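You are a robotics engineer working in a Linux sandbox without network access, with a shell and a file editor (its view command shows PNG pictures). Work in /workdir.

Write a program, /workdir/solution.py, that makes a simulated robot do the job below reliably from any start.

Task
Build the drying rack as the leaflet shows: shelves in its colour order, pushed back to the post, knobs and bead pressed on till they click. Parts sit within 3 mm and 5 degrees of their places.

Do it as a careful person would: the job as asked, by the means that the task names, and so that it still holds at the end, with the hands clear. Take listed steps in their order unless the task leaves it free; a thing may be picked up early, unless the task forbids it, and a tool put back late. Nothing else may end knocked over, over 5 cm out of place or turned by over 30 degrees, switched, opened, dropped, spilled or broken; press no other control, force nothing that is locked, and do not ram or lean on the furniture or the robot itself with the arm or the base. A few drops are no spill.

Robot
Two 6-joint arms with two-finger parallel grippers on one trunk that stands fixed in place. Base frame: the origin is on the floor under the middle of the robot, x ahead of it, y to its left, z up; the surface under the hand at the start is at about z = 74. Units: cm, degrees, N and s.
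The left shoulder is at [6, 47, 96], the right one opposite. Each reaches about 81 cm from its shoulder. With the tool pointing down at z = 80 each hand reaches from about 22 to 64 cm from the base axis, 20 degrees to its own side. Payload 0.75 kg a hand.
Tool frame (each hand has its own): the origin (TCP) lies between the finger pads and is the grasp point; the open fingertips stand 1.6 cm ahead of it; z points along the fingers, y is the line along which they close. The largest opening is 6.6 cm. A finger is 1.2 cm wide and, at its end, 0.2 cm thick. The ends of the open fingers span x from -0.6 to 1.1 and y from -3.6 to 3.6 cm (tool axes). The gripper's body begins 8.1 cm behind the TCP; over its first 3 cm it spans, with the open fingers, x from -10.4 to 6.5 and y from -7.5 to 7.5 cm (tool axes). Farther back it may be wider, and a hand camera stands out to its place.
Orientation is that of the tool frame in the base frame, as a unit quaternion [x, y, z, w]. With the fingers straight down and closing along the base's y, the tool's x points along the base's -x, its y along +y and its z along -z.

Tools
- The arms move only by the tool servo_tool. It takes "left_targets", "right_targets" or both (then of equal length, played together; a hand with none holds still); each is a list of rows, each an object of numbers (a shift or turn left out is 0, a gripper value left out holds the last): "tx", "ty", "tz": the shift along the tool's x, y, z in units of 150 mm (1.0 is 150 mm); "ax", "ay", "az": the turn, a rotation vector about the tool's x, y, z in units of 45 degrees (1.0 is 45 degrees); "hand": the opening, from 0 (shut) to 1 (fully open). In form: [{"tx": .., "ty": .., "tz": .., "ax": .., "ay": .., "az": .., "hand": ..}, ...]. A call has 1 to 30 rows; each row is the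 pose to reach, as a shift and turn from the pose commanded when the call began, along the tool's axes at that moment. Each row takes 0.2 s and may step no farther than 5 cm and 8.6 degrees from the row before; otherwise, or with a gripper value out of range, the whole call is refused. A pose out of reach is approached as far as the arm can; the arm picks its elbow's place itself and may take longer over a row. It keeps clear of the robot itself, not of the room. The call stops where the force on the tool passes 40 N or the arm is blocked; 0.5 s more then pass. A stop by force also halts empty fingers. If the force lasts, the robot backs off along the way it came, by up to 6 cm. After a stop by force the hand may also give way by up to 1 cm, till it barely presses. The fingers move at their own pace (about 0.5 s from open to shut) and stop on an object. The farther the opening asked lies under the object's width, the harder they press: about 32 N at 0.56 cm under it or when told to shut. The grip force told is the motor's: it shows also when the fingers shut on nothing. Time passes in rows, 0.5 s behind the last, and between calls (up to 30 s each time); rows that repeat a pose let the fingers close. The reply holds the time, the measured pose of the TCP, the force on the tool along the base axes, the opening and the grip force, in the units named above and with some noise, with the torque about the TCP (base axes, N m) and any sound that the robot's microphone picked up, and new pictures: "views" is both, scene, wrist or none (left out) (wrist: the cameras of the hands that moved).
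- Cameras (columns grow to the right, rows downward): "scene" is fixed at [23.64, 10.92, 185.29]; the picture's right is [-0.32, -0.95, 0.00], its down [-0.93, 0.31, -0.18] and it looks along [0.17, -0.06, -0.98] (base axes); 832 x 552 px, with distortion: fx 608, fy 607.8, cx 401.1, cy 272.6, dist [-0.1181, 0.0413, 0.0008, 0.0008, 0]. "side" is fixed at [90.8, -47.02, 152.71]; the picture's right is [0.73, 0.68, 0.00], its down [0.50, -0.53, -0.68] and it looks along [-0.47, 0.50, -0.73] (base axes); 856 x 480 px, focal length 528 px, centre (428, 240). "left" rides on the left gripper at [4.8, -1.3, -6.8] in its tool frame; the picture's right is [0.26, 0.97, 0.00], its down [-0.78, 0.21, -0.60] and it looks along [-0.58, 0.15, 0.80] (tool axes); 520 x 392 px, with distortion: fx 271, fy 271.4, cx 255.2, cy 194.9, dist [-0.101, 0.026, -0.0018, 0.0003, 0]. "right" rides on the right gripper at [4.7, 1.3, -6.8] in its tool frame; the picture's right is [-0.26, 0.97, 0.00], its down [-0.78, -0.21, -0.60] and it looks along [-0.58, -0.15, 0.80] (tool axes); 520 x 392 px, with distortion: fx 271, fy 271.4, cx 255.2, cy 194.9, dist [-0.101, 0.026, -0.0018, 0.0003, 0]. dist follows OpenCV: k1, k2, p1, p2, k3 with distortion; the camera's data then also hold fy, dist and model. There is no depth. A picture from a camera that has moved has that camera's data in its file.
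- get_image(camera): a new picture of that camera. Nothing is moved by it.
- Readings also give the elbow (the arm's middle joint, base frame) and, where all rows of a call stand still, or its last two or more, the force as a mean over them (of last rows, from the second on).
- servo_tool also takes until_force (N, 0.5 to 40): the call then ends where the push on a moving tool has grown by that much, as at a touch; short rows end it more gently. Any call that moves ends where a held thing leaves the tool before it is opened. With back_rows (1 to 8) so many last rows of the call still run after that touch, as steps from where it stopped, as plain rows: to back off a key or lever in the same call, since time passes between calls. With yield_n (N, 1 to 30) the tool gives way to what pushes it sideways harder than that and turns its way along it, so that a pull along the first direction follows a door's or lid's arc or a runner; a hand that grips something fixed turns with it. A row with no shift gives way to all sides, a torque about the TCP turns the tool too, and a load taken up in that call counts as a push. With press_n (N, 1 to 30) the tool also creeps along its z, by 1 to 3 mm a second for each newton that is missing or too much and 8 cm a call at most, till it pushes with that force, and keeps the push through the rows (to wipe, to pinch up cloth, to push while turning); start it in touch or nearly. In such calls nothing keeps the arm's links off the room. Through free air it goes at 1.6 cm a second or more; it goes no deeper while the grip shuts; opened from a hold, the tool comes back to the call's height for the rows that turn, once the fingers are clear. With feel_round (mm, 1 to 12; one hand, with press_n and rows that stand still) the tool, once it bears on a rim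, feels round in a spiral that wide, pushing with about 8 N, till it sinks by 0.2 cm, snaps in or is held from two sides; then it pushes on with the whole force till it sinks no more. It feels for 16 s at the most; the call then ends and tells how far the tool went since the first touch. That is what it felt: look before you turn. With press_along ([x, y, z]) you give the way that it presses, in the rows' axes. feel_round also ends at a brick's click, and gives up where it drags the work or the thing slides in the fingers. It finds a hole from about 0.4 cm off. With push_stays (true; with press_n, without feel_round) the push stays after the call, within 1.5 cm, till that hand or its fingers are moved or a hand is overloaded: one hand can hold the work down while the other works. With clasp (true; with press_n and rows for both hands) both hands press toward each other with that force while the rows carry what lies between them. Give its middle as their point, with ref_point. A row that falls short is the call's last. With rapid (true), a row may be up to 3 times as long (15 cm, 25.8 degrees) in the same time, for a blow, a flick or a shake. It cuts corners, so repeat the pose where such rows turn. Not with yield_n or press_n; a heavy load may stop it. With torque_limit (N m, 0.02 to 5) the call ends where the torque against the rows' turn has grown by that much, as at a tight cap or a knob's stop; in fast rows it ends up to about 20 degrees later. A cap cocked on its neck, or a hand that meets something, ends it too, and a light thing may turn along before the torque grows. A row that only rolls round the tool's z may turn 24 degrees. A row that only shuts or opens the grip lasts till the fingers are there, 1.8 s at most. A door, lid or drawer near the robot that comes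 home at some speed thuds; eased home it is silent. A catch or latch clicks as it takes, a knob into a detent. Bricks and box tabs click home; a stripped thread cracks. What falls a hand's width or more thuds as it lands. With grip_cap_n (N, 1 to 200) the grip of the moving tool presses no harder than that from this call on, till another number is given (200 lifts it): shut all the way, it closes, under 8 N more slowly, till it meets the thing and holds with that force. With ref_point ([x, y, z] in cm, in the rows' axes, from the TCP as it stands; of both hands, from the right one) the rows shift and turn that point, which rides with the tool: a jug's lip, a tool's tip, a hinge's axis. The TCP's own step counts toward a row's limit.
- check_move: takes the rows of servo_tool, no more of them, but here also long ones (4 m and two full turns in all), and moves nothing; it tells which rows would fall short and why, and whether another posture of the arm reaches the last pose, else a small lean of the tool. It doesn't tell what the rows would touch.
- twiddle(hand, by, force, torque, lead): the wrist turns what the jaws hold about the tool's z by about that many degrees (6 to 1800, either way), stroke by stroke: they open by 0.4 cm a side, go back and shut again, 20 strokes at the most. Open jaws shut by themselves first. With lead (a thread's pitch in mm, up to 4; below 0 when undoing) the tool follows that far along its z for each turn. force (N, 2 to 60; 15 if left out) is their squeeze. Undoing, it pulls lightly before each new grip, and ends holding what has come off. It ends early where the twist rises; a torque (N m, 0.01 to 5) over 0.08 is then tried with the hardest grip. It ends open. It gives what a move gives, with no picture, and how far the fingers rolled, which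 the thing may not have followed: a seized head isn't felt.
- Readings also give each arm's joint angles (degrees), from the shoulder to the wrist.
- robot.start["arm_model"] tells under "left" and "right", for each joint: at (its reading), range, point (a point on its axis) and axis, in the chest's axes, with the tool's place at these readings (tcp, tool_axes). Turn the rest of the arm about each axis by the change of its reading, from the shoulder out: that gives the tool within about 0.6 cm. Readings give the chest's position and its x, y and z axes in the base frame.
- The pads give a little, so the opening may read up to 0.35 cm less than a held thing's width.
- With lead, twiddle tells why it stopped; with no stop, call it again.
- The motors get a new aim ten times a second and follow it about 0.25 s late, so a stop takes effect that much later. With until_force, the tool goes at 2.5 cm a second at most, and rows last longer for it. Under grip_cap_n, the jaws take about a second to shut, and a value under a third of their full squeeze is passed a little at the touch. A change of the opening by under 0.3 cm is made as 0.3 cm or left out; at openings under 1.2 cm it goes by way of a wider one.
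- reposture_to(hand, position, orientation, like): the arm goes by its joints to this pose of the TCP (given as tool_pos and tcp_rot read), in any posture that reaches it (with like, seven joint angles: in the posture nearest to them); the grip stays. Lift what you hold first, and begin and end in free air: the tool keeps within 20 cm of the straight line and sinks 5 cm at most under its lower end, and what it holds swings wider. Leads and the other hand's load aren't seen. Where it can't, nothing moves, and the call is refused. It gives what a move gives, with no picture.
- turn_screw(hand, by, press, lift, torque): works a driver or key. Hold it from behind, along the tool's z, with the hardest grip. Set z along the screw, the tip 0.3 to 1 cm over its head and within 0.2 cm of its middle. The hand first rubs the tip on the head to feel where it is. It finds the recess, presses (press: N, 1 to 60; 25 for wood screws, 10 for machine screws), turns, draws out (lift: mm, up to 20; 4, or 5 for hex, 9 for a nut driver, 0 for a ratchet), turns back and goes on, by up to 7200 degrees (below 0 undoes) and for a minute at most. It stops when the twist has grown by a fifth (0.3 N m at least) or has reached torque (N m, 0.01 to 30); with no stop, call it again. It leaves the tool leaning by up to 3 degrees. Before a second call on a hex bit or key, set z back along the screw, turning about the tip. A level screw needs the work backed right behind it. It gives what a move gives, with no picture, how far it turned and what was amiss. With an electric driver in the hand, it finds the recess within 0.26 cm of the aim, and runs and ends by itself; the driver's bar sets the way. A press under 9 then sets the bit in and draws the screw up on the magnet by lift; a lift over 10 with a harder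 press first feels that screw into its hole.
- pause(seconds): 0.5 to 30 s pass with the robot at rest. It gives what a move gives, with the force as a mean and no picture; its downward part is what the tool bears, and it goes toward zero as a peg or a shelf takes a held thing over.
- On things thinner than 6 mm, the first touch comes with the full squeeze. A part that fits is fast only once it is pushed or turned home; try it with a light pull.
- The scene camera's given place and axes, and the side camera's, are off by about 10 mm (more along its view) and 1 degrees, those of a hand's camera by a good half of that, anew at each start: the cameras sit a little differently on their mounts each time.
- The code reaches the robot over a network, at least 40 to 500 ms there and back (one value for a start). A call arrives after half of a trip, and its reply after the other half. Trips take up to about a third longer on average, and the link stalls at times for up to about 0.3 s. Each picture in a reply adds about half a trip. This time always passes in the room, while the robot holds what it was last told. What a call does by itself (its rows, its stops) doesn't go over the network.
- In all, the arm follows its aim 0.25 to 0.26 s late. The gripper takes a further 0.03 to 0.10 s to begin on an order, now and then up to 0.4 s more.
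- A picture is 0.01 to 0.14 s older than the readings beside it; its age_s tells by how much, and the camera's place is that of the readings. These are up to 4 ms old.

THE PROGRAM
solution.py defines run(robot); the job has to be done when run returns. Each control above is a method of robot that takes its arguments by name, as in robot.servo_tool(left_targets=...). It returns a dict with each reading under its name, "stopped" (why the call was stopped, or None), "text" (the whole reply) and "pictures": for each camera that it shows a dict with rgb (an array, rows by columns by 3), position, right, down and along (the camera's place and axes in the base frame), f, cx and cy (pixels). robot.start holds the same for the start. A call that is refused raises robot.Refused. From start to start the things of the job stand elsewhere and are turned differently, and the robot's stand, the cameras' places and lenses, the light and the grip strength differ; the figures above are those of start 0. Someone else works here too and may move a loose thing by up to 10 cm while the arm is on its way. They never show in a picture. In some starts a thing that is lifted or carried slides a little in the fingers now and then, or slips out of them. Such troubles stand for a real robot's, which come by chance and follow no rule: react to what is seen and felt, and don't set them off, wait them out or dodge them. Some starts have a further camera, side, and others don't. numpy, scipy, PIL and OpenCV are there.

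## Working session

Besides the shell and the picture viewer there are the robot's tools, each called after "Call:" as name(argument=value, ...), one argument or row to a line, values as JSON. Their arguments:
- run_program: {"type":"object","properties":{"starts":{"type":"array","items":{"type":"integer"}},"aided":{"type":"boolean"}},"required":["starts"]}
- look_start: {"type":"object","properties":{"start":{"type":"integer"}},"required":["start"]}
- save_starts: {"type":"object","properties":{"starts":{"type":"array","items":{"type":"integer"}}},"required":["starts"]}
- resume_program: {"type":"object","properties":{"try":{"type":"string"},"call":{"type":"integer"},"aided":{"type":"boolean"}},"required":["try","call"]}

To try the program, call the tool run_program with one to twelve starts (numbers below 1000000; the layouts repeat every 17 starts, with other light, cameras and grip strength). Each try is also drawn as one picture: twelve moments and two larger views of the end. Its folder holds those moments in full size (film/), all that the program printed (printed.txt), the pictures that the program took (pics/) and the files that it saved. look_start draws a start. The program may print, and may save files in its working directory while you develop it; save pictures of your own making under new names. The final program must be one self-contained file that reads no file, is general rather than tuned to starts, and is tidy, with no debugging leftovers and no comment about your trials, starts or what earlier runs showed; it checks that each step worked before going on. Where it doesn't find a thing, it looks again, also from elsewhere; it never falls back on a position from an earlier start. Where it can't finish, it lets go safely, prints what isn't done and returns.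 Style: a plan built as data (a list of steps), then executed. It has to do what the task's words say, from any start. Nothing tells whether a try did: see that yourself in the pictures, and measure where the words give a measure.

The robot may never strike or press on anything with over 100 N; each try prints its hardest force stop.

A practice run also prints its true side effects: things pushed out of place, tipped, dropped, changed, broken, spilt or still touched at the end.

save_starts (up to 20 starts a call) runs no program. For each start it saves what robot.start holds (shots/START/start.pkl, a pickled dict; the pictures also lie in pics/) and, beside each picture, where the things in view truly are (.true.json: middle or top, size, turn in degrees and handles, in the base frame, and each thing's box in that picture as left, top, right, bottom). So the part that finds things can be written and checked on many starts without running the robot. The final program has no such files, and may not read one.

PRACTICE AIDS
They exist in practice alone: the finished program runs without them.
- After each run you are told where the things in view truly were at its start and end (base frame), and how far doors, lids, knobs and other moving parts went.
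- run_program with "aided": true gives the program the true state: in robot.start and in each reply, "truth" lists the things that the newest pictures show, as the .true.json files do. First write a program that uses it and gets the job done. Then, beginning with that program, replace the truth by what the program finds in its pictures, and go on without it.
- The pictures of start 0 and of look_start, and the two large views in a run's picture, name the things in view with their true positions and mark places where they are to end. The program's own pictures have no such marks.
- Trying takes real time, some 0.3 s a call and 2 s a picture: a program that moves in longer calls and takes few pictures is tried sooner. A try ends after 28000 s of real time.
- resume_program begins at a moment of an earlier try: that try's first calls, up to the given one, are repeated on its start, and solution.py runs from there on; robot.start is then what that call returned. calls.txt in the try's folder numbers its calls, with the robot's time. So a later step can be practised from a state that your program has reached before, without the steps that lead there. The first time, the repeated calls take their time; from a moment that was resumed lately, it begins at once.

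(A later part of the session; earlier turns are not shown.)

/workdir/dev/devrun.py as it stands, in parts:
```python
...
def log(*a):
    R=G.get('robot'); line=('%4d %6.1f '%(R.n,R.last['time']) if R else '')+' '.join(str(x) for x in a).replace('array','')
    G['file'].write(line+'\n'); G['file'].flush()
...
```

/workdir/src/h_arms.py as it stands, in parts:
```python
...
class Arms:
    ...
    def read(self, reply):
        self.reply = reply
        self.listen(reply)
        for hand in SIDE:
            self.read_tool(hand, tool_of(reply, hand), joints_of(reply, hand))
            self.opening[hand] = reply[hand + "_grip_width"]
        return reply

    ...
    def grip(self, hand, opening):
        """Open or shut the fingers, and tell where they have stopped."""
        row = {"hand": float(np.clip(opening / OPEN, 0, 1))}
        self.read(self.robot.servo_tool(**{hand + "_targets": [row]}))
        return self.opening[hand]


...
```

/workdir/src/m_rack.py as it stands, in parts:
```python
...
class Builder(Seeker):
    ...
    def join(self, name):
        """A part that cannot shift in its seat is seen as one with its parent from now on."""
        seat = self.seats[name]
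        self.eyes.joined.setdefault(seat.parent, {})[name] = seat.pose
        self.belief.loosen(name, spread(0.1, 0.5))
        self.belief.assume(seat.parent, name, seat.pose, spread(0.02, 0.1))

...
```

```bash
cd /workdir && cat > dev/t106.py <<'E'
import glob,re,sys
import numpy as np
rows=[]
for d in sorted(sum([glob.glob('runs/%s_*'%k) for k in sys.argv[1:]],[])):
    try: L=open(d+'/log.txt').read().split('\n')
    except: continue
    step=None
    for i,l in enumerate(L):
        if 'STEP' in l: step=l.split('STEP ')[1]
        if not step or 'knob' not in step: continue
        if 'note choice' in l: grip=re.search(r'(left|right) cost \S+ grip (\d+)',l).groups()
        if 'note peck' in l:
            # collect until next peck/press/trouble
            noses=[];j=i+1;wig=0
            while not any(k in L[j] for k in('note peck',' press ','TROUBLE','STEP')):
                if '  nose ' in L[j]:
                    v=[float(x) for x in re.findall(r'-?\d+\.\d*',L[j].split('nose')[1].split(' sd')[0])]; noses.append(v)
                wig+='wiggled' in L[j]
                j+=1
            end='peck' if 'note peck' in L[j] else 'press' if ' press ' in L[j] else 'trouble'
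            sunk=[];snap=0
            while end=='press' and (' press ' in L[j] or '!' in L[j]):
                if 'sunk' in L[j]: sunk.append(float(L[j].split('sunk')[1].split()[0]))
                snap+='snap' in L[j]
                j+=1
            rest=[]
            while j<len(L) and 'STEP' not in L[j] and 'note peck' not in L[j]: rest.append(L[j]); j+=1
            rest='\n'.join(rest)
            out=end if end!='press' else 'CLICK%d'%(2*len(sunk)) if snap else 'fell' if 'TROUBLE' in rest else 'later'
            if noses:
                n=noses[-1]
                print(d[5:],step[:6].ljust(6),grip[0][0],grip[1].rjust(2),'short %5.2f lat %5.2f %5.2f lean %5.2f wig %d'%(n[0],n[1],n[2],n[-1],wig),out.ljust(8),'sunk %s'%(sunk[:1]+sunk[-2:]))
E
python dev/t106.py 046 047 048 049 050 051 054 055 > v/k.txt; wc -l v/k.txt; grep -v CLICK v/k.txt; echo; grep CLICK v/k.txt | sort -k6 -n -r | head -45
```

```text
167 v/k.txt
048_start119 green  r  6 short  0.24 lat  0.06  0.13 lean  0.03 wig 0 later    sunk [0.23, 1.36, 1.39]
048_start119 yellow l  4 short  0.44 lat -0.01 -0.02 lean  0.07 wig 0 later    sunk [0.37, 1.29, 1.46]
048_start119 red kn r  2 short  0.47 lat -0.00  0.04 lean  0.04 wig 0 later    sunk [0.26, 2.08, 2.11]
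048_start120 blue k l  2 short  0.91 lat -0.03  0.16 lean -0.78 wig 1 peck     sunk []
048_start120 blue k l  2 short  0.89 lat -0.21  0.29 lean -0.84 wig 1 peck     sunk []
048_start120 green  r  4 short  0.99 lat  0.04  0.25 lean -0.82 wig 1 peck     sunk []
048_start120 red kn r  4 short  0.48 lat  0.03  0.10 lean  0.02 wig 0 later    sunk [0.54, 1.97, 2.16]
048_start121 blue k l 11 short  0.98 lat  0.07  0.31 lean -0.91 wig 1 peck     sunk []
048_start121 blue k l 11 short  2.70 lat  0.17  0.63 lean -0.93 wig 0 trouble  sunk []
048_start121 green  r  5 short  0.44 lat  0.05 -0.01 lean  0.03 wig 0 later    sunk [0.33, 1.72, 1.76]
048_start121 red kn r  2 short  0.46 lat  0.03 -0.09 lean  0.04 wig 0 later    sunk [0.73, 2.24, 2.24]
048_start122 blue k l  4 short  0.60 lat  0.01  0.02 lean -0.04 wig 0 later    sunk [0.14, 1.32, 1.92]
048_start122 yellow l  8 short  0.95 lat -0.14  0.15 lean -0.89 wig 1 peck     sunk []
048_start122 yellow l  8 short  0.43 lat -0.00 -0.06 lean -0.14 wig 1 later    sunk [0.17, 1.22, 1.34]
048_start122 red kn r  7 short  0.48 lat  0.01  0.02 lean  0.03 wig 0 later    sunk [0.43, 2.03, 2.07]
048_start125 yellow l  8 short  0.74 lat -0.08  0.37 lean -0.81 wig 1 peck     sunk []
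048_start125 red kn r  1 short  0.60 lat -0.02 -0.03 lean  0.09 wig 0 later    sunk [0.36, 1.91, 1.93]
048_start128 yellow l  6 short  0.72 lat  0.01  0.00 lean -0.15 wig 0 later    sunk [0.52, 1.45, 1.71]
048_start128 red kn r  3 short  0.64 lat -0.02 -0.03 lean  0.02 wig 0 later    sunk [0.39, 1.96, 1.97]
048_start129 red kn r  2 short  0.68 lat -0.02 -0.01 lean -0.02 wig 0 later    sunk [0.34, 2.06, 2.09]
048_start130 blue k l  2 short  0.69 lat -0.13  0.10 lean -0.46 wig 1 later    sunk [0.03, 0.74, 1.27]
048_start130 yellow l  9 short  0.58 lat  0.08 -0.04 lean  0.07 wig 0 later    sunk [0.31, 1.39, 1.4]
048_start130 red kn r  4 short  0.55 lat -0.00  0.04 lean  0.03 wig 0 later    sunk [0.49, 1.95, 1.99]
048_start131 red kn r  2 short  0.37 lat  0.03 -0.00 lean  0.03 wig 1 later    sunk [0.56, 1.46, 1.51]
048_start132 red kn r  3 short  0.15 lat  0.00  0.03 lean -0.32 wig 1 later    sunk [0.23, 1.03, 1.18]
048_start135 blue k l  7 short  0.99 lat  0.09  0.11 lean -0.94 wig 1 peck     sunk []
048_start135 yellow l  2 short  0.97 lat  0.03  0.16 lean -0.70 wig 1 peck     sunk []
048_start135 yellow l  2 short  0.98 lat  0.20  0.30 lean -0.50 wig 1 peck     sunk []
048_start135 yellow l  2 short  0.91 lat -0.25  0.24 lean -0.68 wig 1 peck     sunk []
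048_start135 yellow l  2 short  0.20 lat -0.02 -0.03 lean -0.01 wig 0 later    sunk [0.41, 1.99, 2.01]
048_start135 red kn r  2 short  0.05 lat  0.02  0.03 lean  0.03 wig 1 later    sunk [0.4, 1.26, 1.32]
054_start136 yellow l  5 short  0.98 lat -0.01  0.45 lean -0.84 wig 1 peck     sunk []
054_start137 yellow l  5 short  1.12 lat  0.21  0.14 lean -0.70 wig 1 peck     sunk []
054_start137 yellow l  5 short  1.12 lat  0.17  0.35 lean -0.79 wig 1 peck     sunk []
054_start137 yellow l  5 short  1.10 lat -0.18  0.23 lean -0.61 wig 1 peck     sunk []
054_start138 red kn r  5 short  0.53 lat -0.01 -0.07 lean  0.02 wig 0 later    sunk [0.23, 1.65, 1.72]
054_start140 blue k l  4 short  0.92 lat  0.12  0.20 lean -0.78 wig 2 peck     sunk []
054_start140 blue k l  4 short  0.84 lat -0.09  0.27 lean -0.74 wig 2 peck     sunk []
054_start140 blue k l  4 short  0.84 lat -0.26  0.29 lean -0.82 wig 2 peck     sunk []
054_start140 blue k l  4 short  0.36 lat  0.04  0.02 lean  0.03 wig 1 fell     sunk [0.35, 1.39, 1.52]
054_start141 yellow l  7 short  0.18 lat -0.03 -0.06 lean -0.22 wig 1 later    sunk [0.25, 1.02, 1.05]
054_start143 yellow l  3 short  0.96 lat  0.16  0.16 lean -0.91 wig 1 peck     sunk []
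054_start143 yellow l  3 short  0.65 lat  0.07  0.07 lean  0.02 wig 0 later    sunk [0.52, 1.48, 1.56]
054_start143 red kn r  3 short  1.00 lat -0.07  0.32 lean -0.77 wig 1 peck     sunk []
054_start143 red kn r  3 short  0.27 lat  0.04 -0.04 lean -0.13 wig 1 later    sunk [0.5, 1.53, 1.62]
054_start144 yellow l  7 short  1.04 lat  0.06  0.34 lean -0.87 wig 1 peck     sunk []
054_start144 red kn r  5 short  0.62 lat  0.02 -0.03 lean  0.05 wig 0 later    sunk [0.51, 1.94, 2.09]
054_start150 green  r  2 short  0.90 lat  0.09  0.26 lean -0.78 wig 1 peck     sunk []
054_start150 green  r  2 short  0.89 lat  0.02  0.27 lean -0.79 wig 1 peck     sunk []
054_start150 red kn r  0 short  0.91 lat  0.07  0.11 lean -0.83 wig 1 peck     sunk []
054_start152 green  r  5 short  0.47 lat  0.01 -0.00 lean  0.03 wig 0 later    sunk [0.28, 1.41, 1.49]
054_start152 red kn r  2 short  0.51 lat -0.06 -0.01 lean  0.03 wig 0 later    sunk [0.19, 1.37, 1.51]
055_start145 green  r  5 short  0.55 lat  0.03  0.03 lean  0.03 wig 0 later    sunk [0.18, 1.5, 1.63]
055_start145 yellow l  6 short  0.37 lat -0.02  0.04 lean  0.04 wig 0 later    sunk [0.38, 1.18, 1.26]
055_start146 blue k l  2 short  0.60 lat -0.52  0.13 lean -0.56 wig 1 peck     sunk []
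055_start146 blue k l  2 short  0.64 lat -0.49  0.24 lean -0.73 wig 0 peck     sunk []
055_start146 blue k l  2 short  0.56 lat -0.59  0.25 lean -0.64 wig 1 peck     sunk []
055_start147 green  r  4 short  0.68 lat  0.06  0.13 lean  0.03 wig 0 fell     sunk [0.62, 0.84, 0.87]
055_start148 green  r  4 short  0.96 lat  0.16  0.58 lean -0.80 wig 1 peck     sunk []
055_start148 yellow l  9 short  2.22 lat -0.11  0.23 lean -0.16 wig 0 trouble  sunk []
055_start148 yellow l  9 short  2.08 lat  0.52 -1.56 lean -0.59 wig 0 trouble  sunk []
055_start148 yellow l  9 short  2.51 lat  0.57  1.25 lean -0.70 wig 0 trouble  sunk []
055_start148 yellow l 10 short  0.89 lat  0.12  0.20 lean -0.76 wig 1 peck     sunk []
055_start148 red kn r  2 short  0.68 lat  0.05 -0.04 lean  0.06 wig 0 later    sunk [0.49, 1.99, 2.03]
055_start153 blue k l  9 short  1.00 lat  0.01  0.71 lean -0.94 wig 1 peck     sunk []
055_start153 red kn r  3 short  0.16 lat -0.01 -0.04 lean -0.36 wig 1 later    sunk [0.22, 1.47, 1.49]
055_start154 blue k l  2 short  0.37 lat  0.04  0.02 lean  0.06 wig 0 later    sunk [0.29, 1.38, 1.42]
055_start154 yellow l  4 short  0.54 lat -0.02  0.00 lean  0.06 wig 0 later    sunk [0.35, 1.64, 1.63]
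055_start154 red kn r  4 short  0.50 lat  0.04  0.12 lean  0.03 wig 0 later    sunk [0.46, 2.14, 2.19]
055_start155 red kn r  5 short  0.42 lat  0.04 -0.07 lean  0.01 wig 0 later    sunk [0.59, 1.75, 1.77]
055_start156 green  r  9 short  0.98 lat -0.05  0.28 lean -0.71 wig 1 peck     sunk []
055_start156 green  r  9 short  0.99 lat  0.13  0.45 lean -0.95 wig 1 peck     sunk []
055_start156 yellow l  8 short  0.43 lat  0.00 -0.06 lean  0.04 wig 0 later    sunk [0.46, 1.14, 1.14]
055_start156 red kn r  7 short  0.22 lat  0.04 -0.03 lean -0.37 wig 1 later    sunk [0.37, 1.23, 1.44]
055_start159 blue k l  4 short  0.91 lat -0.09  0.15 lean -0.60 wig 1 peck     sunk []
055_start159 blue k l  4 short  0.95 lat -0.38  0.30 lean -0.94 wig 1 peck     sunk []
055_start159 red kn r  1 short  0.51 lat -0.02 -0.05 lean  0.06 wig 0 later    sunk [0.31, 1.82, 1.83]
055_start167 yellow l  8 short  0.75 lat  0.08  0.26 lean -0.79 wig 1 fell     sunk [-0.0, 0.12, 0.28]

055_start149 green  r  2 short  0.70 lat  0.07  0.21 lean -0.31 wig 0 CLICK8   sunk [0.43, 1.14, 1.37]
054_start150 green  r  2 short  0.70 lat -0.01  0.00 lean -0.57 wig 1 CLICK10  sunk [0.46, 1.14, 1.33]
055_start153 yellow l  4 short  0.65 lat  0.01 -0.01 lean  0.05 wig 0 CLICK14  sunk [0.38, 1.67, 1.79]
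054_start152 yellow l  2 short  0.62 lat  0.00  0.03 lean -0.01 wig 0 CLICK8   sunk [0.36, 1.15, 1.38]
054_start138 yellow l  1 short  0.62 lat -0.00  0.01 lean  0.05 wig 0 CLICK10  sunk [0.52, 1.31, 1.46]
048_start131 yellow l  9 short  0.61 lat  0.05 -0.04 lean  0.05 wig 0 CLICK12  sunk [0.3, 1.3, 1.47]
055_start159 yellow l  9 short  0.58 lat  0.01  0.00 lean  0.00 wig 0 CLICK10  sunk [0.45, 1.27, 1.51]
055_start155 yellow l  0 short  0.58 lat  0.02  0.03 lean  0.04 wig 0 CLICK8   sunk [0.61, 1.25, 1.4]
048_start125 green  r  2 short  0.58 lat -0.03 -0.01 lean  0.00 wig 0 CLICK8   sunk [0.55, 1.16, 1.4]
054_start143 green  r  4 short  0.56 lat  0.00  0.03 lean  0.07 wig 0 CLICK8   sunk [0.42, 1.28, 1.52]
055_start149 yellow l  2 short  0.55 lat -0.02  0.02 lean  0.03 wig 0 CLICK8   sunk [0.36, 1.13, 1.27]
054_start144 green  r  5 short  0.55 lat  0.02 -0.01 lean  0.05 wig 1 CLICK8   sunk [0.45, 1.19, 1.46]
055_start154 green  r  4 short  0.54 lat  0.01  0.03 lean  0.07 wig 0 CLICK12  sunk [0.43, 1.68, 1.74]
048_start122 green  r  9 short  0.52 lat  0.02  0.08 lean  0.03 wig 0 CLICK10  sunk [0.49, 1.21, 1.39]
055_start148 green  r  4 short  0.51 lat  0.01 -0.03 lean  0.07 wig 0 CLICK8   sunk [0.33, 1.38, 1.66]
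054_start141 green  r  2 short  0.51 lat -0.03  0.01 lean  0.01 wig 0 CLICK14  sunk [0.34, 1.96, 2.02]
054_start144 yellow l  7 short  0.50 lat -0.00  0.05 lean  0.06 wig 0 CLICK8   sunk [0.44, 1.35, 1.54]
048_start125 yellow l  8 short  0.48 lat -0.03 -0.02 lean  0.03 wig 0 CLICK6   sunk [0.59, 1.08, 1.42]
048_start120 yellow l  4 short  0.48 lat  0.01  0.07 lean  0.03 wig 0 CLICK14  sunk [0.2, 1.32, 1.5]
054_start137 yellow l  5 short  0.46 lat -0.11 -0.16 lean  0.11 wig 1 CLICK12  sunk [0.12, 1.15, 1.35]
048_start132 green  r  5 short  0.45 lat  0.04 -0.02 lean  0.04 wig 0 CLICK8   sunk [0.24, 1.15, 1.29]
054_start151 green  r  4 short  0.41 lat -0.05 -0.00 lean  0.04 wig 0 CLICK6   sunk [0.49, 0.93, 1.13]
054_start137 green  r  4 short  0.38 lat  0.02 -0.12 lean  0.03 wig 0 CLICK12  sunk [0.36, 1.41, 1.57]
055_start167 green  r  2 short  0.37 lat -0.04 -0.00 lean  0.01 wig 1 CLICK10  sunk [0.64, 1.06, 1.25]
054_start140 yellow l  7 short  0.37 lat  0.04 -0.06 lean -0.00 wig 0 CLICK12  sunk [0.3, 1.07, 1.21]
048_start129 yellow l  3 short  0.36 lat  0.00  0.02 lean  0.06 wig 0 CLICK6   sunk [0.4, 0.85, 1.23]
055_start146 green  l 11 short  0.35 lat -0.01  0.02 lean  0.02 wig 0 CLICK8   sunk [0.51, 1.07, 1.23]
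048_start128 green  r  2 short  0.31 lat  0.02  0.04 lean -0.05 wig 1 CLICK8   sunk [0.26, 1.1, 1.26]
055_start153 green  r  6 short  0.28 lat -0.01  0.02 lean  0.08 wig 0 CLICK12  sunk [0.4, 1.38, 1.53]
048_start132 yellow l  2 short  0.27 lat  0.03 -0.00 lean  0.06 wig 1 CLICK10  sunk [0.27, 1.11, 1.29]
055_start158 yellow l  7 short  0.25 lat -0.05 -0.05 lean -0.14 wig 1 CLICK6   sunk [0.51, 0.68, 0.87]
054_start150 yellow l  8 short  0.24 lat  0.04  0.04 lean -0.03 wig 1 CLICK8   sunk [0.44, 0.99, 1.18]
055_start158 green  r  4 short  0.22 lat -0.01  0.01 lean  0.08 wig 1 CLICK8   sunk [0.14, 0.77, 0.97]
054_start151 yellow l  2 short  0.22 lat  0.03  0.03 lean  0.02 wig 1 CLICK12  sunk [0.31, 0.91, 1.09]
054_start136 yellow l  5 short  0.21 lat -0.06 -0.07 lean -0.44 wig 1 CLICK10  sunk [0.19, 0.56, 0.71]
048_start120 green  r  4 short  0.21 lat  0.04  0.01 lean -0.46 wig 1 CLICK12  sunk [0.3, 0.54, 0.63]
054_start136 green  r  6 short  0.20 lat  0.04  0.01 lean -0.31 wig 1 CLICK8   sunk [0.24, 0.62, 0.75]
055_start146 yellow l  3 short  0.18 lat  0.03 -0.03 lean -0.26 wig 1 CLICK4   sunk [0.46, 0.46, 0.67]
048_start129 green  l  8 short  0.18 lat -0.03 -0.05 lean  0.02 wig 0 CLICK8   sunk [0.24, 0.84, 0.95]
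048_start121 yellow l  0 short  0.18 lat -0.03  0.03 lean -0.14 wig 1 CLICK6   sunk [0.3, 0.64, 0.83]
048_start135 green  r  4 short  0.17 lat -0.01  0.02 lean  0.04 wig 1 CLICK8   sunk [0.38, 0.9, 1.03]
055_start159 green  r  4 short  0.15 lat -0.00  0.01 lean  0.01 wig 1 CLICK6   sunk [0.13, 0.65, 0.93]
055_start156 green  r  9 short  0.11 lat -0.02  0.05 lean -0.08 wig 0 CLICK8   sunk [0.11, 0.87, 1.01]
055_start155 green  r  4 short  0.11 lat  0.01  0.02 lean -0.01 wig 1 CLICK8   sunk [0.41, 0.83, 0.96]
054_start138 green  r  4 short  0.10 lat  0.03 -0.03 lean -0.01 wig 1 CLICK8   sunk [0.18, 0.77, 0.95]
```

```bash
cd /workdir && cat src/j_find.py | sed -n 1,125p; cat src/l_seek.py
```

```text
# ------------------------------------------------------------------ finding

CELL = 0.2
SQUARES = np.dstack(np.meshgrid(np.arange(22, 92, CELL), np.arange(-76, 76, CELL), indexing="ij"))
FACING = -90 * DEG
ICONS = [(-7.8, 17.0, 0), (5.7, 17.0, 0), (19.2, 17.0, 0), (-7.8, 8.4, 0)]


def tint(rgb):
    """A colour apart from its brightness: its red and its blue against its green."""
    level = np.log(rgb + 12.0)
    return level[..., [0, 2]] - level[..., [1]]


def alike(rgb, name):
    """How near colours are to a thing's, from 0 to 1. Paint keeps its hue in any light, but not its depth."""
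    wanted = next(np.array(TINTS[word]) for word in name.split() if word in TINTS)
    (a, b), depth = unit(wanted), norm(wanted)
    along, across = np.moveaxis(tint(rgb) @ np.float32([[a, -b], [b, a]]), -1, 0)
    if depth > 0.55:
        width = (0.04 + 0.11 * np.abs(along)) * (1.0 if "yellow" in name else 1.4)
        near = np.clip(4 * (along / depth - 0.35), 0, 1) * np.exp(-0.5 * (across / width) ** 2)
    else:
        near = np.exp(-0.5 * (((along - depth) / (0.08 + 0.2 * depth)) ** 2 + (across / (0.08 + 0.1 * depth)) ** 2))
    return near.astype(np.float32)


def is_small(name):
    return KINDS[name].shape.radius < 2


def plan_of(view, camera, height):
    """A picture redrawn as a plan of the table at some height; it is black where the picture ends."""
    P = apply(inv(camera), np.dstack([SQUARES, np.full(SQUARES.shape[:2], height)]))
    return View({"rgb": sample(view.rgb, view.project(P)) * view.shows(P)[..., None], "f": 1, "cx": 0, "cy": 0})


def from_above(shape, rest):
    """The level edges of a lying shape as seen from above, their tangents, and points spread over its top."""
    eye = apply(inv(rest), EZ * 500)
    points, tangents = shape.outline(eye)
    seen = np.flatnonzero(~shape.hides(eye, points, -0.025) & (np.abs(tangents @ rest[2, :3]) < 0.5))
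    seen = seen[::len(seen) // 110 + 1]
    corners = apply(rest, shape.corners)
    inner = np.random.default_rng(0).uniform(corners.min(0), corners.max(0), (400, 3)) * [1, 1, 0] - EZ
    inner = inner[shape.hides(eye, apply(inv(rest), inner), -0.1)][:40]
    return apply(rest, points[seen]), tangents[seen] @ rest[:3, :3].T, inner


def peaks(scores, count, apart):
    """The places in a map of the highest scores that lie so many cells apart."""
    scores = scores.copy()
    for _ in range(count):
        i, j = np.unravel_index(scores.argmax(), scores.shape)
        yield i, j
        scores[max(i - apart, 0):i + apart + 1, max(j - apart, 0):j + apart + 1] = -np.inf


def sweep_outline(view, camera, name, rest, yaws, count):
    """Slide a lying thing's outline and colour over the table: the best scores, with its poses over the floor."""
    shape, pad = KINDS[name].shape, 130
    points, tangents, inner = from_above(shape, rest)
    middle = np.r_[apply(rest, shape.centre)[:2], np.median(points[:, 2])]
    height = TABLE + middle[2] + (0 if name in BOARDS else BOARD / 2)
    plan = plan_of(view, camera, height)
    maps = np.concatenate([plan.edge_map(2) / len(points), [alike(plan.image, name) * plan.rgb.any(2) / len(inner)]])
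    maps = np.pad(maps, ((0, 0), (pad, pad), (pad, pad)))
    maps = {(i, j): maps[:, i::2, j::2].copy() for i in (0, 1) for j in (0, 1)}
    rows, columns = SQUARES[::2, ::2].shape[:2]
    best, turned = np.zeros((2, rows, columns), np.float32)
    for yaw in np.arange(*yaws, 0.5 / shape.radius):
        R = about(2, yaw)
        bins = np.round((np.pi - yaw - np.arctan2(tangents[:, 1], tangents[:, 0])) / np.pi * View.BINS).astype(int) % View.BINS
        cells = np.round((np.r_[points, inner] - middle) @ R[:2].T / CELL).astype(int) + pad
        sums = np.zeros((2, rows, columns), np.float32)
        for k, (i, j) in zip([*bins, *[View.BINS] * len(inner)], cells):
            sums[k // View.BINS] += maps[i % 2, j % 2][k, i // 2:i // 2 + rows, j // 2:j // 2 + columns]
        total = sums[0] * np.sqrt(sums[1])
        turned[total > best] = yaw
        best = np.maximum(best, total)
    return [(best[i, j], flat(*SQUARES[2 * i, 2 * j], 0, turned[i, j]) @ moved(rest, -middle * [1, 1, 0]))
            for i, j in peaks(best, count, int(shape.radius))]


def sweep_colour(view, camera, name, count):
    """Search the table for a lone spot of a thing's colour: the best scores, with its poses over the floor."""
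    near = alike(plan_of(view, camera, TABLE + 1.3).image, name)
    x, y = np.mgrid[-14:15, -14:15] * CELL
    far, bearing = np.hypot(x, y), np.arctan2(y, x)
    sectors = [(far > 2.0) & (far < 2.7) & (np.cos(bearing - a * DEG) > 0.87) for a in range(0, 360, 45)]
    core, *around = [cv2.filter2D(near, -1, mask / mask.sum()) for mask in [far < 0.95, *sectors]]
    scores = cv2.GaussianBlur(core - 0.6 * np.max(around, 0) - np.mean(around, 0), (0, 0), 1.0)
    return [(scores[i, j], shift(*SQUARES[i, j]) @ KINDS[name].rests[0]) for i, j in peaks(scores, count, 9)]


def sweep_leaflet(view, camera):
    """The pose at which the leaflet's rim is brightest against what lies round it."""
    sheet = KINDS["leaflet"].shape
    points, tangents = sheet.points[::20], sheet.tangents[::20]
    outward = np.cross(LEANING[:3, 2], tangents)
    white = np.log(cv2.GaussianBlur(cv2.dilate(view.image.min(2), np.ones((3, 3))), (0, 0), 1.5) + 12)
    grid = np.array([(x, y, TABLE) for x in np.arange(54, 84, 1.2) for y in np.arange(-36, 36, 1.2)])
    best = (-np.inf, None)
    for yaw in FACING + np.arange(-39, 40, 3) * DEG:
        rims = [apply(inv(camera), grid[:, None] + (points + outward * side) @ about(2, yaw).T) for side in (-1.0, 1.5)]
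        inside, outside = [sample(white, view.project(P)) for P in rims]
        seen = view.shows(rims[1])
        scores = (np.clip(inside - outside, -0.35, 0.35) * seen).sum(1) / np.sqrt(seen.sum(1) + 10)
        if scores.max() > best[0]:
            best = scores.max(), flat(*grid[scores.argmax()], yaw)
    return best[1]


def colour_order(view, leaflet):
    """The colours of the knobs in the leaflet's steps, whose pose in the camera's frame is given; None if unclear."""
    patch = np.array([(x, y, 0) for x in np.linspace(-1, 1, 9) for y in np.linspace(-1, 1, 9)])
    P = apply(leaflet @ LEANING, np.array(ICONS)[:, None] + patch)
    if not view.shows(P).all():
        return None
    rgb = sample(view.image, view.project(P))
    scores = {colour: np.sort(alike(rgb, colour))[:, -12:].mean(1) for colour in COLOURS}
    ranked = sorted((sum(scores[c][k] for k, c in enumerate(order)), order) for order in itertools.permutations(COLOURS))
    trace("note", "order %s %.2f" % (ranked[-1][1], ranked[-1][0] - ranked[-2][0]))
    return ranked[-1][1] if ranked[-1][0] > ranked[-2][0] + 0.3 else None

# ------------------------------------------------------- looking for things

LOOKOUTS = [(x, y * side, TABLE) for y in (14, 44) for x in (40, 60) for side in SIDE.values()]
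GUESSED = spread((0.4, 0.4, 0.6), (3, 3, 2.5))
LIES = [np.eye(3)] + [about(2, yaw * DEG) @ about(0, tilt * DEG) for tilt, step in ((22, 60), (90, 15))
                      for yaw in range(0, 360 if tilt < 90 else 180, step)]


class Seeker(Hands):
    """Finds things: at the start, and when they have been moved or have fallen."""

    def __init__(self, robot):
        super().__init__(robot)
        self.overhead = [camera for camera in ("scene", "side") if camera in robot.start["pictures"]]
        self.decoys, self.lost, self.unexamined = [], set(), set()

    def free_hands(self, point):
        """The hands that hold nothing, the nearest to a point first."""
        return sorted((hand for hand in SIDE if not self.held(hand)), key=lambda hand: norm(point - shoulder(hand)))

    def stand_aside(self):
        for hand in self.free_hands(np.zeros(3)):
            self.rest(hand, ASIDE)

    def approach(self, points, far, *wishes):
        """Bring some hand's camera to where it sees the points, and tell which."""
        for hand in self.free_hands(np.reshape(points, (-1, 3)).mean(0)):
            self.make_way(hand, [pose(np.reshape(points, (-1, 3)).mean(0) + EZ * far / 2, UPSIDE_DOWN[:3, :3])])
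            if self.watch(hand, points, far, *wishes):
                return hand
        return None

    def pictures(self, name, *places):
        """Pictures to search for a thing: from above with the arms aside, then from the hands, over some places and all about.

        While something tall may stand anywhere, the hands stay high.
        """
        for camera in self.overhead * 2:
            self.stand_aside()
            yield camera, self.eyes.picture(camera)
        for place in (*places, *LOOKOUTS):
            hand = self.approach(np.array(place), 28, -EZ, [UNSEEN] * (name in ("base", *SOCKETS, *BOARDS)))
            if hand:
                yield hand, self.eyes.picture(hand)

    def guesses(self, camera, view, name):
        """Where a picture may show a thing that lies about: how likely each pose is, and the pose."""
        eye, kind = self.belief.pose(camera + " camera"), KINDS[name]
        if name == "leaflet":
            return [(1.0, sweep_leaflet(view, eye))]
        if name in BOARDS:
            found = sweep_outline(view, eye, name, np.eye(4), (FACING - 0.5, FACING + 0.5), 6)
            return [(score, moved(T, EZ * TABLE)) for score, T in found if T[1, 3] * SIDE[name.split()[0]] > 0]
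        if is_small(name):
            found = sweep_colour(view, eye, name, 8)
        else:
            flip = shift(*kind.shape.centre) @ turn(EX if name == "rod" else EZ, np.pi) @ shift(*-kind.shape.centre)
            found = [(score, T @ other) for rest in kind.rests for score, T in sweep_outline(view, eye, name, rest, (0, 2 * np.pi), 4)
                     for other in ([np.eye(4), flip] if name in ("base", "rod", *COLOURED) else [np.eye(4)])]
            if name in HOLDERS:
                found.append((0.4, moved(self.belief.pose(HOLDERS[name][0]) @ HOLDERS[name][1], -EZ * (TABLE + BOARD))))
        others = Boxes.join(self.boxes(n) for n in self.things() if n not in BOARDS and not self.belief.rides(n, name)
                            and (not is_small(name) or n == "leaflet" or n.split()[0] == name.split()[0]))
        kept = []
        for score, T in found:
            place = apply(T, kind.shape.centre) * [1, 1, 0]
            place[2] = self.ground(place)
            if not others.hides(eye[:3, 3], place[None], 0.3 * is_small(name))[0]:
                score -= 0.5 * sum(norm((place - decoy)[:2]) < 2.0 for other, decoy in self.decoys if other == name)
                kept.append((score - 0.5 * self.clutter.hides(eye[:3, 3], place[None], 2.0)[0], moved(T, EZ * place[2])))
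        return kept

    def spot(self, camera, view, name, least=0.15):
        """Search a picture for a thing, and take it into the belief if it is there."""
        belief, eye = self.belief, camera + " camera"
        found, back, known = self.guesses(camera, view, name), inv(belief.pose(eye)), name in belief.local
        if not is_small(name):
            axes, (shape, screens) = twice(back[:3, :3]), self.eyes.model(camera, name)
            cov = axes @ GUESSED @ axes.T * (6 if name == "leaflet" else 1)
            found += [(0.4, belief.pose(name))] if known else []
            fits = [(score, fit_shape(view, shape, back @ T, cov, screens)) for score, T in found]
            found = [(score * 0.5 + match.support - 0.65 + 0.3 * ("shelf" in name and tongue_shows(view, name, match.pose))
                      + (name in BOARDS and not known and kit_shows(view, name, match.pose) - 0.4),
                      belief.pose(eye) @ match.pose) for score, match in fits
                     if match is not None and match.support > SURE and len(match.points) > 30 and score > 0.15]
        score, T = max(found, key=lambda item: item[0], default=(-np.inf, None))
        trace("spot", camera, name, sorted([round(float(s), 2) for s, _ in found])[::-1][:3], T)
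        if score < least * is_small(name):
            return False
        belief.put(name, back @ T, spread(0.5, 1) if is_small(name) else spread(1.0, 2), eye)
        belief.attach(name, None)
        if name in ("base", "leaflet", *BOARDS):
            level = flat(*T[:2, 3], TABLE + KINDS[name].rests[0][2, 3], yaw_of(T))
            belief.assume(None, name, level, FLAT * (25 if name == "leaflet" else 1))
        elif "shelf" in name and T[2, 3] < TABLE + 2:
            under = self.ground(apply(T, KINDS[name].shape.corners))
            level = flat(*T[:2, 3], under.max(), yaw_of(T))
            belief.assume(None, name, level, spread((50, 50, 0.08), (1, 1, 500)) * (36 if known else 9 if np.ptp(under) else 1))
        if is_small(name):
            self.unexamined.add(name)
        else:
            self.eyes.see(camera, view, name)
        return True

    def find(self, name):
        """Look for a thing until it is found, first where it last was."""
        last = [apply(self.belief.pose(name), KINDS[name].shape.centre)[:2].tolist() + [TABLE]] if name in self.belief.local else []
        for camera, view in self.pictures(name, *last):
            if self.spot(camera, view, name) and (self.examine(name) if is_small(name) else not last or self.confirm(name)):
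                return
        raise Trouble("the %s cannot be found" % name)

    def locate(self, name):
        """Make sure of how a thing lies, if it has not been seen yet or only from afar. It is no clutter itself."""
        if name not in self.belief.local or (name in self.unexamined and not self.examine(name)):
            self.find(name)
        self.clutter = self.clutter[self.clutter.room(self.boxes(name)) > 1.5]

    def confirm(self, name):
        """Look at a thing from near by; False if it is not there."""
        T, shape = self.belief.pose(name), KINDS[name].shape
        hand = name not in ("leaflet", *BOARDS) and self.approach(apply(T, shape.corners[::len(shape.corners) // 6]), 24)
        if hand and self.eyes.verdicts(hand, name)[name] is False:
            self.decoys.append((name, apply(T, shape.centre)))
            return False
        return True

    def survey(self):
        """See where everything is. Knobs that are hidden now are looked for when their turn comes."""
        belief = self.belief
        self.stand_aside()
        view = self.eyes.picture("scene")
        hidden = [name for name in ("leaflet", *BOARDS, "base", *[colour + " shelf" for colour in COLOURS])
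                  if not self.spot("scene", view, name)]
        for name in hidden:
            self.find(name)
        for name, (board, T) in HOLDERS.items():
            belief.put(name, T, spread((0.15, 0.15, 0.05), (0.5, 0.5, 1.5)), board)
            belief.attach(name, None)
        for name in HOLDERS:
            if not is_small(name) and self.eyes.see("scene", view, name) is False:
                belief.loosen(name, SHIFTED)
        self.note_clutter(view)
        for colour in COLOURS:
            self.spot("scene", view, colour + " knob", 0.55)
        self.fixed = [FURNITURE]
        for hand in SIDE:
            if self.watch(hand, apply(belief.pose("base"), KINDS["base"].shape.corners[::3]), 26):
                self.eyes.look(hand, "base", hand + " board")
            self.rest(hand)

    def review(self):
        """The loose things that a picture from above shows to be gone from their places."""
        self.stand_aside()
        view = self.eyes.picture("scene")
        return [name for name in self.things() if self.belief.parent[name] is None and name != "leaflet"
                and not is_small(name) and "panel" not in name and self.eyes.see("scene", view, name) is False]

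    def note_clutter(self, view):
        """Mind what else lies on the table, beyond the boards."""
        eye = self.belief.pose("scene camera")
        places = clutter_in(view, eye)
        left, right = [self.belief.pose(board)[1, 3] for board in BOARDS]
        known = Boxes.join([self.boxes(name) for name in self.things()] + [self.arm(hand) for hand in SIDE])
        places = places[~known.hides(eye[:3, 3], places, 2.0) & (np.abs(places[:, 0] - 55) < 26)
                        & ((places[:, 1] > left + BOARD_HALF[0] + 2) | (places[:, 1] < right - BOARD_HALF[0] - 2))]
        places = places[(np.linalg.norm(places[:, None] - places, axis=2) < 6).sum(1) > 2]
        self.clutter = Boxes.of(*[(x - 2, x + 2, y - 2, y + 2, TABLE, TABLE + 9) for x, y, _ in places])

    def read_leaflet(self):
        """The colours of the shelves from the lowest up."""
        for camera in (*self.overhead, *SIDE):
            if camera in SIDE:
                T = self.belief.pose("leaflet") @ LEANING
                self.rest(OTHER[camera])
                self.watch(camera, apply(T, ICONS), 32, -T[:3, 2])
            view = self.eyes.picture(camera)
            if self.eyes.see(camera, view, "leaflet"):
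                order = colour_order(view, self.belief.pose("leaflet", camera + " camera"))
                if order:
                    return order
        raise Trouble("the leaflet cannot be read")

    def close_up(self, name, way):
        """Look at a small round part from near by: for each way that it may lie, how well that fits, and the fit."""
        belief, middle = self.belief, self.belief.pose(name)[:3, 3]
        hand = self.approach(middle + np.array([(0, 0, 0.9), (1, 0, 0), (-1, 0, 0), (0, 1, 0), (0, -1, 0)]), 16, way)
        if not hand:
            return None
        view, eye = self.eyes.picture(hand), hand + " camera"
        self.eyes.see(hand, view, min(BOARDS, key=lambda board: norm(belief.pose(board)[:3, 3] - middle)))
        spots = [T[:3, 3] + EZ * TABLE for score, T in sweep_colour(view, belief.pose(eye), name, 4) if score > 0.2]
        middle = min(spots, key=lambda spot: norm(spot - middle), default=None)
        if middle is None or norm(middle - belief.pose(name)[:3, 3]) > 5:
            return None
        back, screens = inv(belief.pose(eye)), self.eyes.screens(hand, [name])
        sight = middle + EZ * 0.4 - belief.pose(eye)[:3, 3]
        middle = middle + EZ * 0.4 + sight / sight[2] * (self.ground(middle) - TABLE - 0.3)
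        fits = [fit_shape(view, KINDS[name].shape, back @ pose(middle, R), spread(0.3, 5), screens, 2) for R in LIES]
        scores = np.array([(m.support - 0.004 * m.cost + overlap(view, name, m.pose)) / 2 if m else 0 for m in fits])
        trace("note", "fits %s" % scores)
        return (hand, view, scores, fits) if scores.max() > 0.62 else None

    def examine(self, name):
        """See how a small round part lies and at which end its hole is; False if it is not there."""
        belief, looks, way = self.belief, [], -EZ
        axes = np.array(LIES)[:, :, 2]
        for attempt in range(4):
            look = self.close_up(name, way)
            if not look and not looks:
                self.decoys.append((name, belief.pose(name)[:3, 3]))
                return False
            looks += [look] if look else []
            scores = np.sum([scores for _, _, scores, _ in looks], axis=0) + 0.04 * (axes[:, 2] > 0.99)
            best = scores.argmax()
            slants = [unit(inv(fits[best].pose)[:3, 3])[2] if fits[best] else 0 for *_, fits in looks]
            clearest = np.abs(slants).argmax()
            _, view, _, fits = looks[clearest]
            flip = UPSIDE_DOWN if hole_shows(view, name, fits[best].pose) == (slants[clearest] > 0) else np.eye(4)
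            if look and look[3][best]:
                hand, view, _, fits = look
                belief.put(name, fits[best].pose @ flip, spread(0.4, 5), hand + " camera")
                belief.attach(name, None)
                self.settle(name)
                self.eyes.see(hand, view, name)
            lead = scores[best] - scores[np.abs(axes @ axes[best]) < 0.75].max()
            trace("note", "lie %d lead %.2f slant %.2f" % (best, lead, slants[clearest]))
            if abs(slants[clearest]) > 0.55 and lead > 0.05:
                break
            outward = unit((belief.pose(name)[:3, 3] - shoulder(looks[0][0])) * [1, 1, 0])
            level = axes[best] * np.sign(axes[best] @ outward) if axes[best][2] < 0.5 else outward
            way = 3 * unit(level * (-1) ** attempt - 0.8 * EZ)
        self.unexamined.discard(name)
        return True

    def settle(self, name):
        """Take it that a small round part lies on the table or a board, unless it is seen well above them."""
        T = self.belief.pose(name)
        upright = abs(T[2, 2]) > 0.7
        rest = self.ground(T[:3, 3]) + KINDS[name].shape.corners[:, 2 if upright else 0].max()
        if T[2, 3] < rest + 1.3:
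            level = frame(np.r_[T[:2, 3], rest], EZ * np.sign(T[2, 2]) if upright else T[:3, 2] * [1, 1, 0], T[:3, 1] + 1e-6)
            tilted = gap(T, level)[1] > 12 * DEG
            self.belief.assume(None, name, level, spread((50, 50, 0.3), (8, 8, 500)) if tilted else spread((50, 50, 0.15), (2, 2, 500)))
```

```bash
cd /workdir && grep -H "see \(left\|right\) \([a-z]* knob\|bead\)" runs/04[0-9]_*/log.txt runs/05*/log.txt | sed 's/runs.//; s/.log.txt://; s/  */ /g; s/ sd \[.*//' | awk '{for(i=1;i<=NF;i++){if($i=="far")f=$(i+1); if($i=="sur")s=$(i+1); if($i=="sup")p=$(i+1)}; if(f<=10 && s>60 && p>=0.5) print}' | cut -c1-130 | grep -v start148 | head -50
```

```text
040_start80 487 692.2 see left blue knob sup 0.79 n 67 far 9 sur 136 [ 0.03 -0.18 -0.11 0.07 0.13 0.29]
044_start88 337 461.6 see right bead sup 0.70 n 67 far 9 sur 227 [-0.02 0.02 -0.26 3.35 0.32 -5.15]
044_start88 341 467.2 see right bead sup 0.81 n 62 far 9 sur 93 [ 0.01 -0.05 0.32 -0.62 -0.45 5.59]
044_start88 687 906.4 see left yellow knob sup 0.62 n 61 far 8 sur 69 [ 0.05 -0.04 0.57 -4.07 -5.69 -0.42]
044_start90 288 449.9 see right bead sup 0.89 n 72 far 9 sur 367 [ 0.08 0.3 0.09 1.84 -0.39 -0.33]
044_start90 298 466.0 see right bead sup 0.71 n 46 far 10 sur 503 [-0.06 0.39 -0.01 27.84 -3.32 -4.57]
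044_start98 287 395.5 see right bead sup 0.78 n 65 far 9 sur 218 [-0. -0.03 0.03 0.49 -0.21 0.6 ]
045_start106 782 1182.8 see left yellow knob sup 0.70 n 62 far 9 sur 179 [-0.05 0.03 0.7 -9.17 -4.21 -0.91]
045_start107 495 833.1 see left blue knob sup 0.69 n 60 far 10 sur 84 [ 0.03 0.03 -0.06 -7.08 -0.81 -0.29]
048_start121 476 680.4 see left blue knob sup 0.84 n 69 far 9 sur 7049 [-0.29 1.68 -0.63 0.25 0.04 -0.37]
048_start121 479 683.1 see left blue knob sup 0.57 n 71 far 8 sur 469 [-0.15 0.46 -1.48 -6.6 0.81 6.51]
048_start122 736 1209.6 see left yellow knob sup 0.70 n 66 far 10 sur 69 [ 0.01 -0.06 0.37 -14.91 -5.16 -1.97]
048_start130 643 905.5 see left yellow knob sup 0.83 n 73 far 10 sur 6444 [-0.43 1.56 0.99 1.13 -0.15 -1.82]
048_start130 646 908.4 see left yellow knob sup 0.80 n 62 far 9 sur 2996 [ 0.4 -1.51 -1.06 -4.31 -0.53 1.33]
054_start136 253 422.0 see right bead sup 0.88 n 64 far 9 sur 258 [ 0.01 0.01 -0.07 0.62 -0.16 0.19]
054_start137 783 1087.1 see left yellow knob sup 0.64 n 66 far 8 sur 83 [-0.02 0.01 0.21 13.94 2.61 1.68]
054_start141 496 809.0 see right green knob sup 0.90 n 68 far 9 sur 156 [-0.01 -0.24 0.2 -0.02 0.2 0.11]
```

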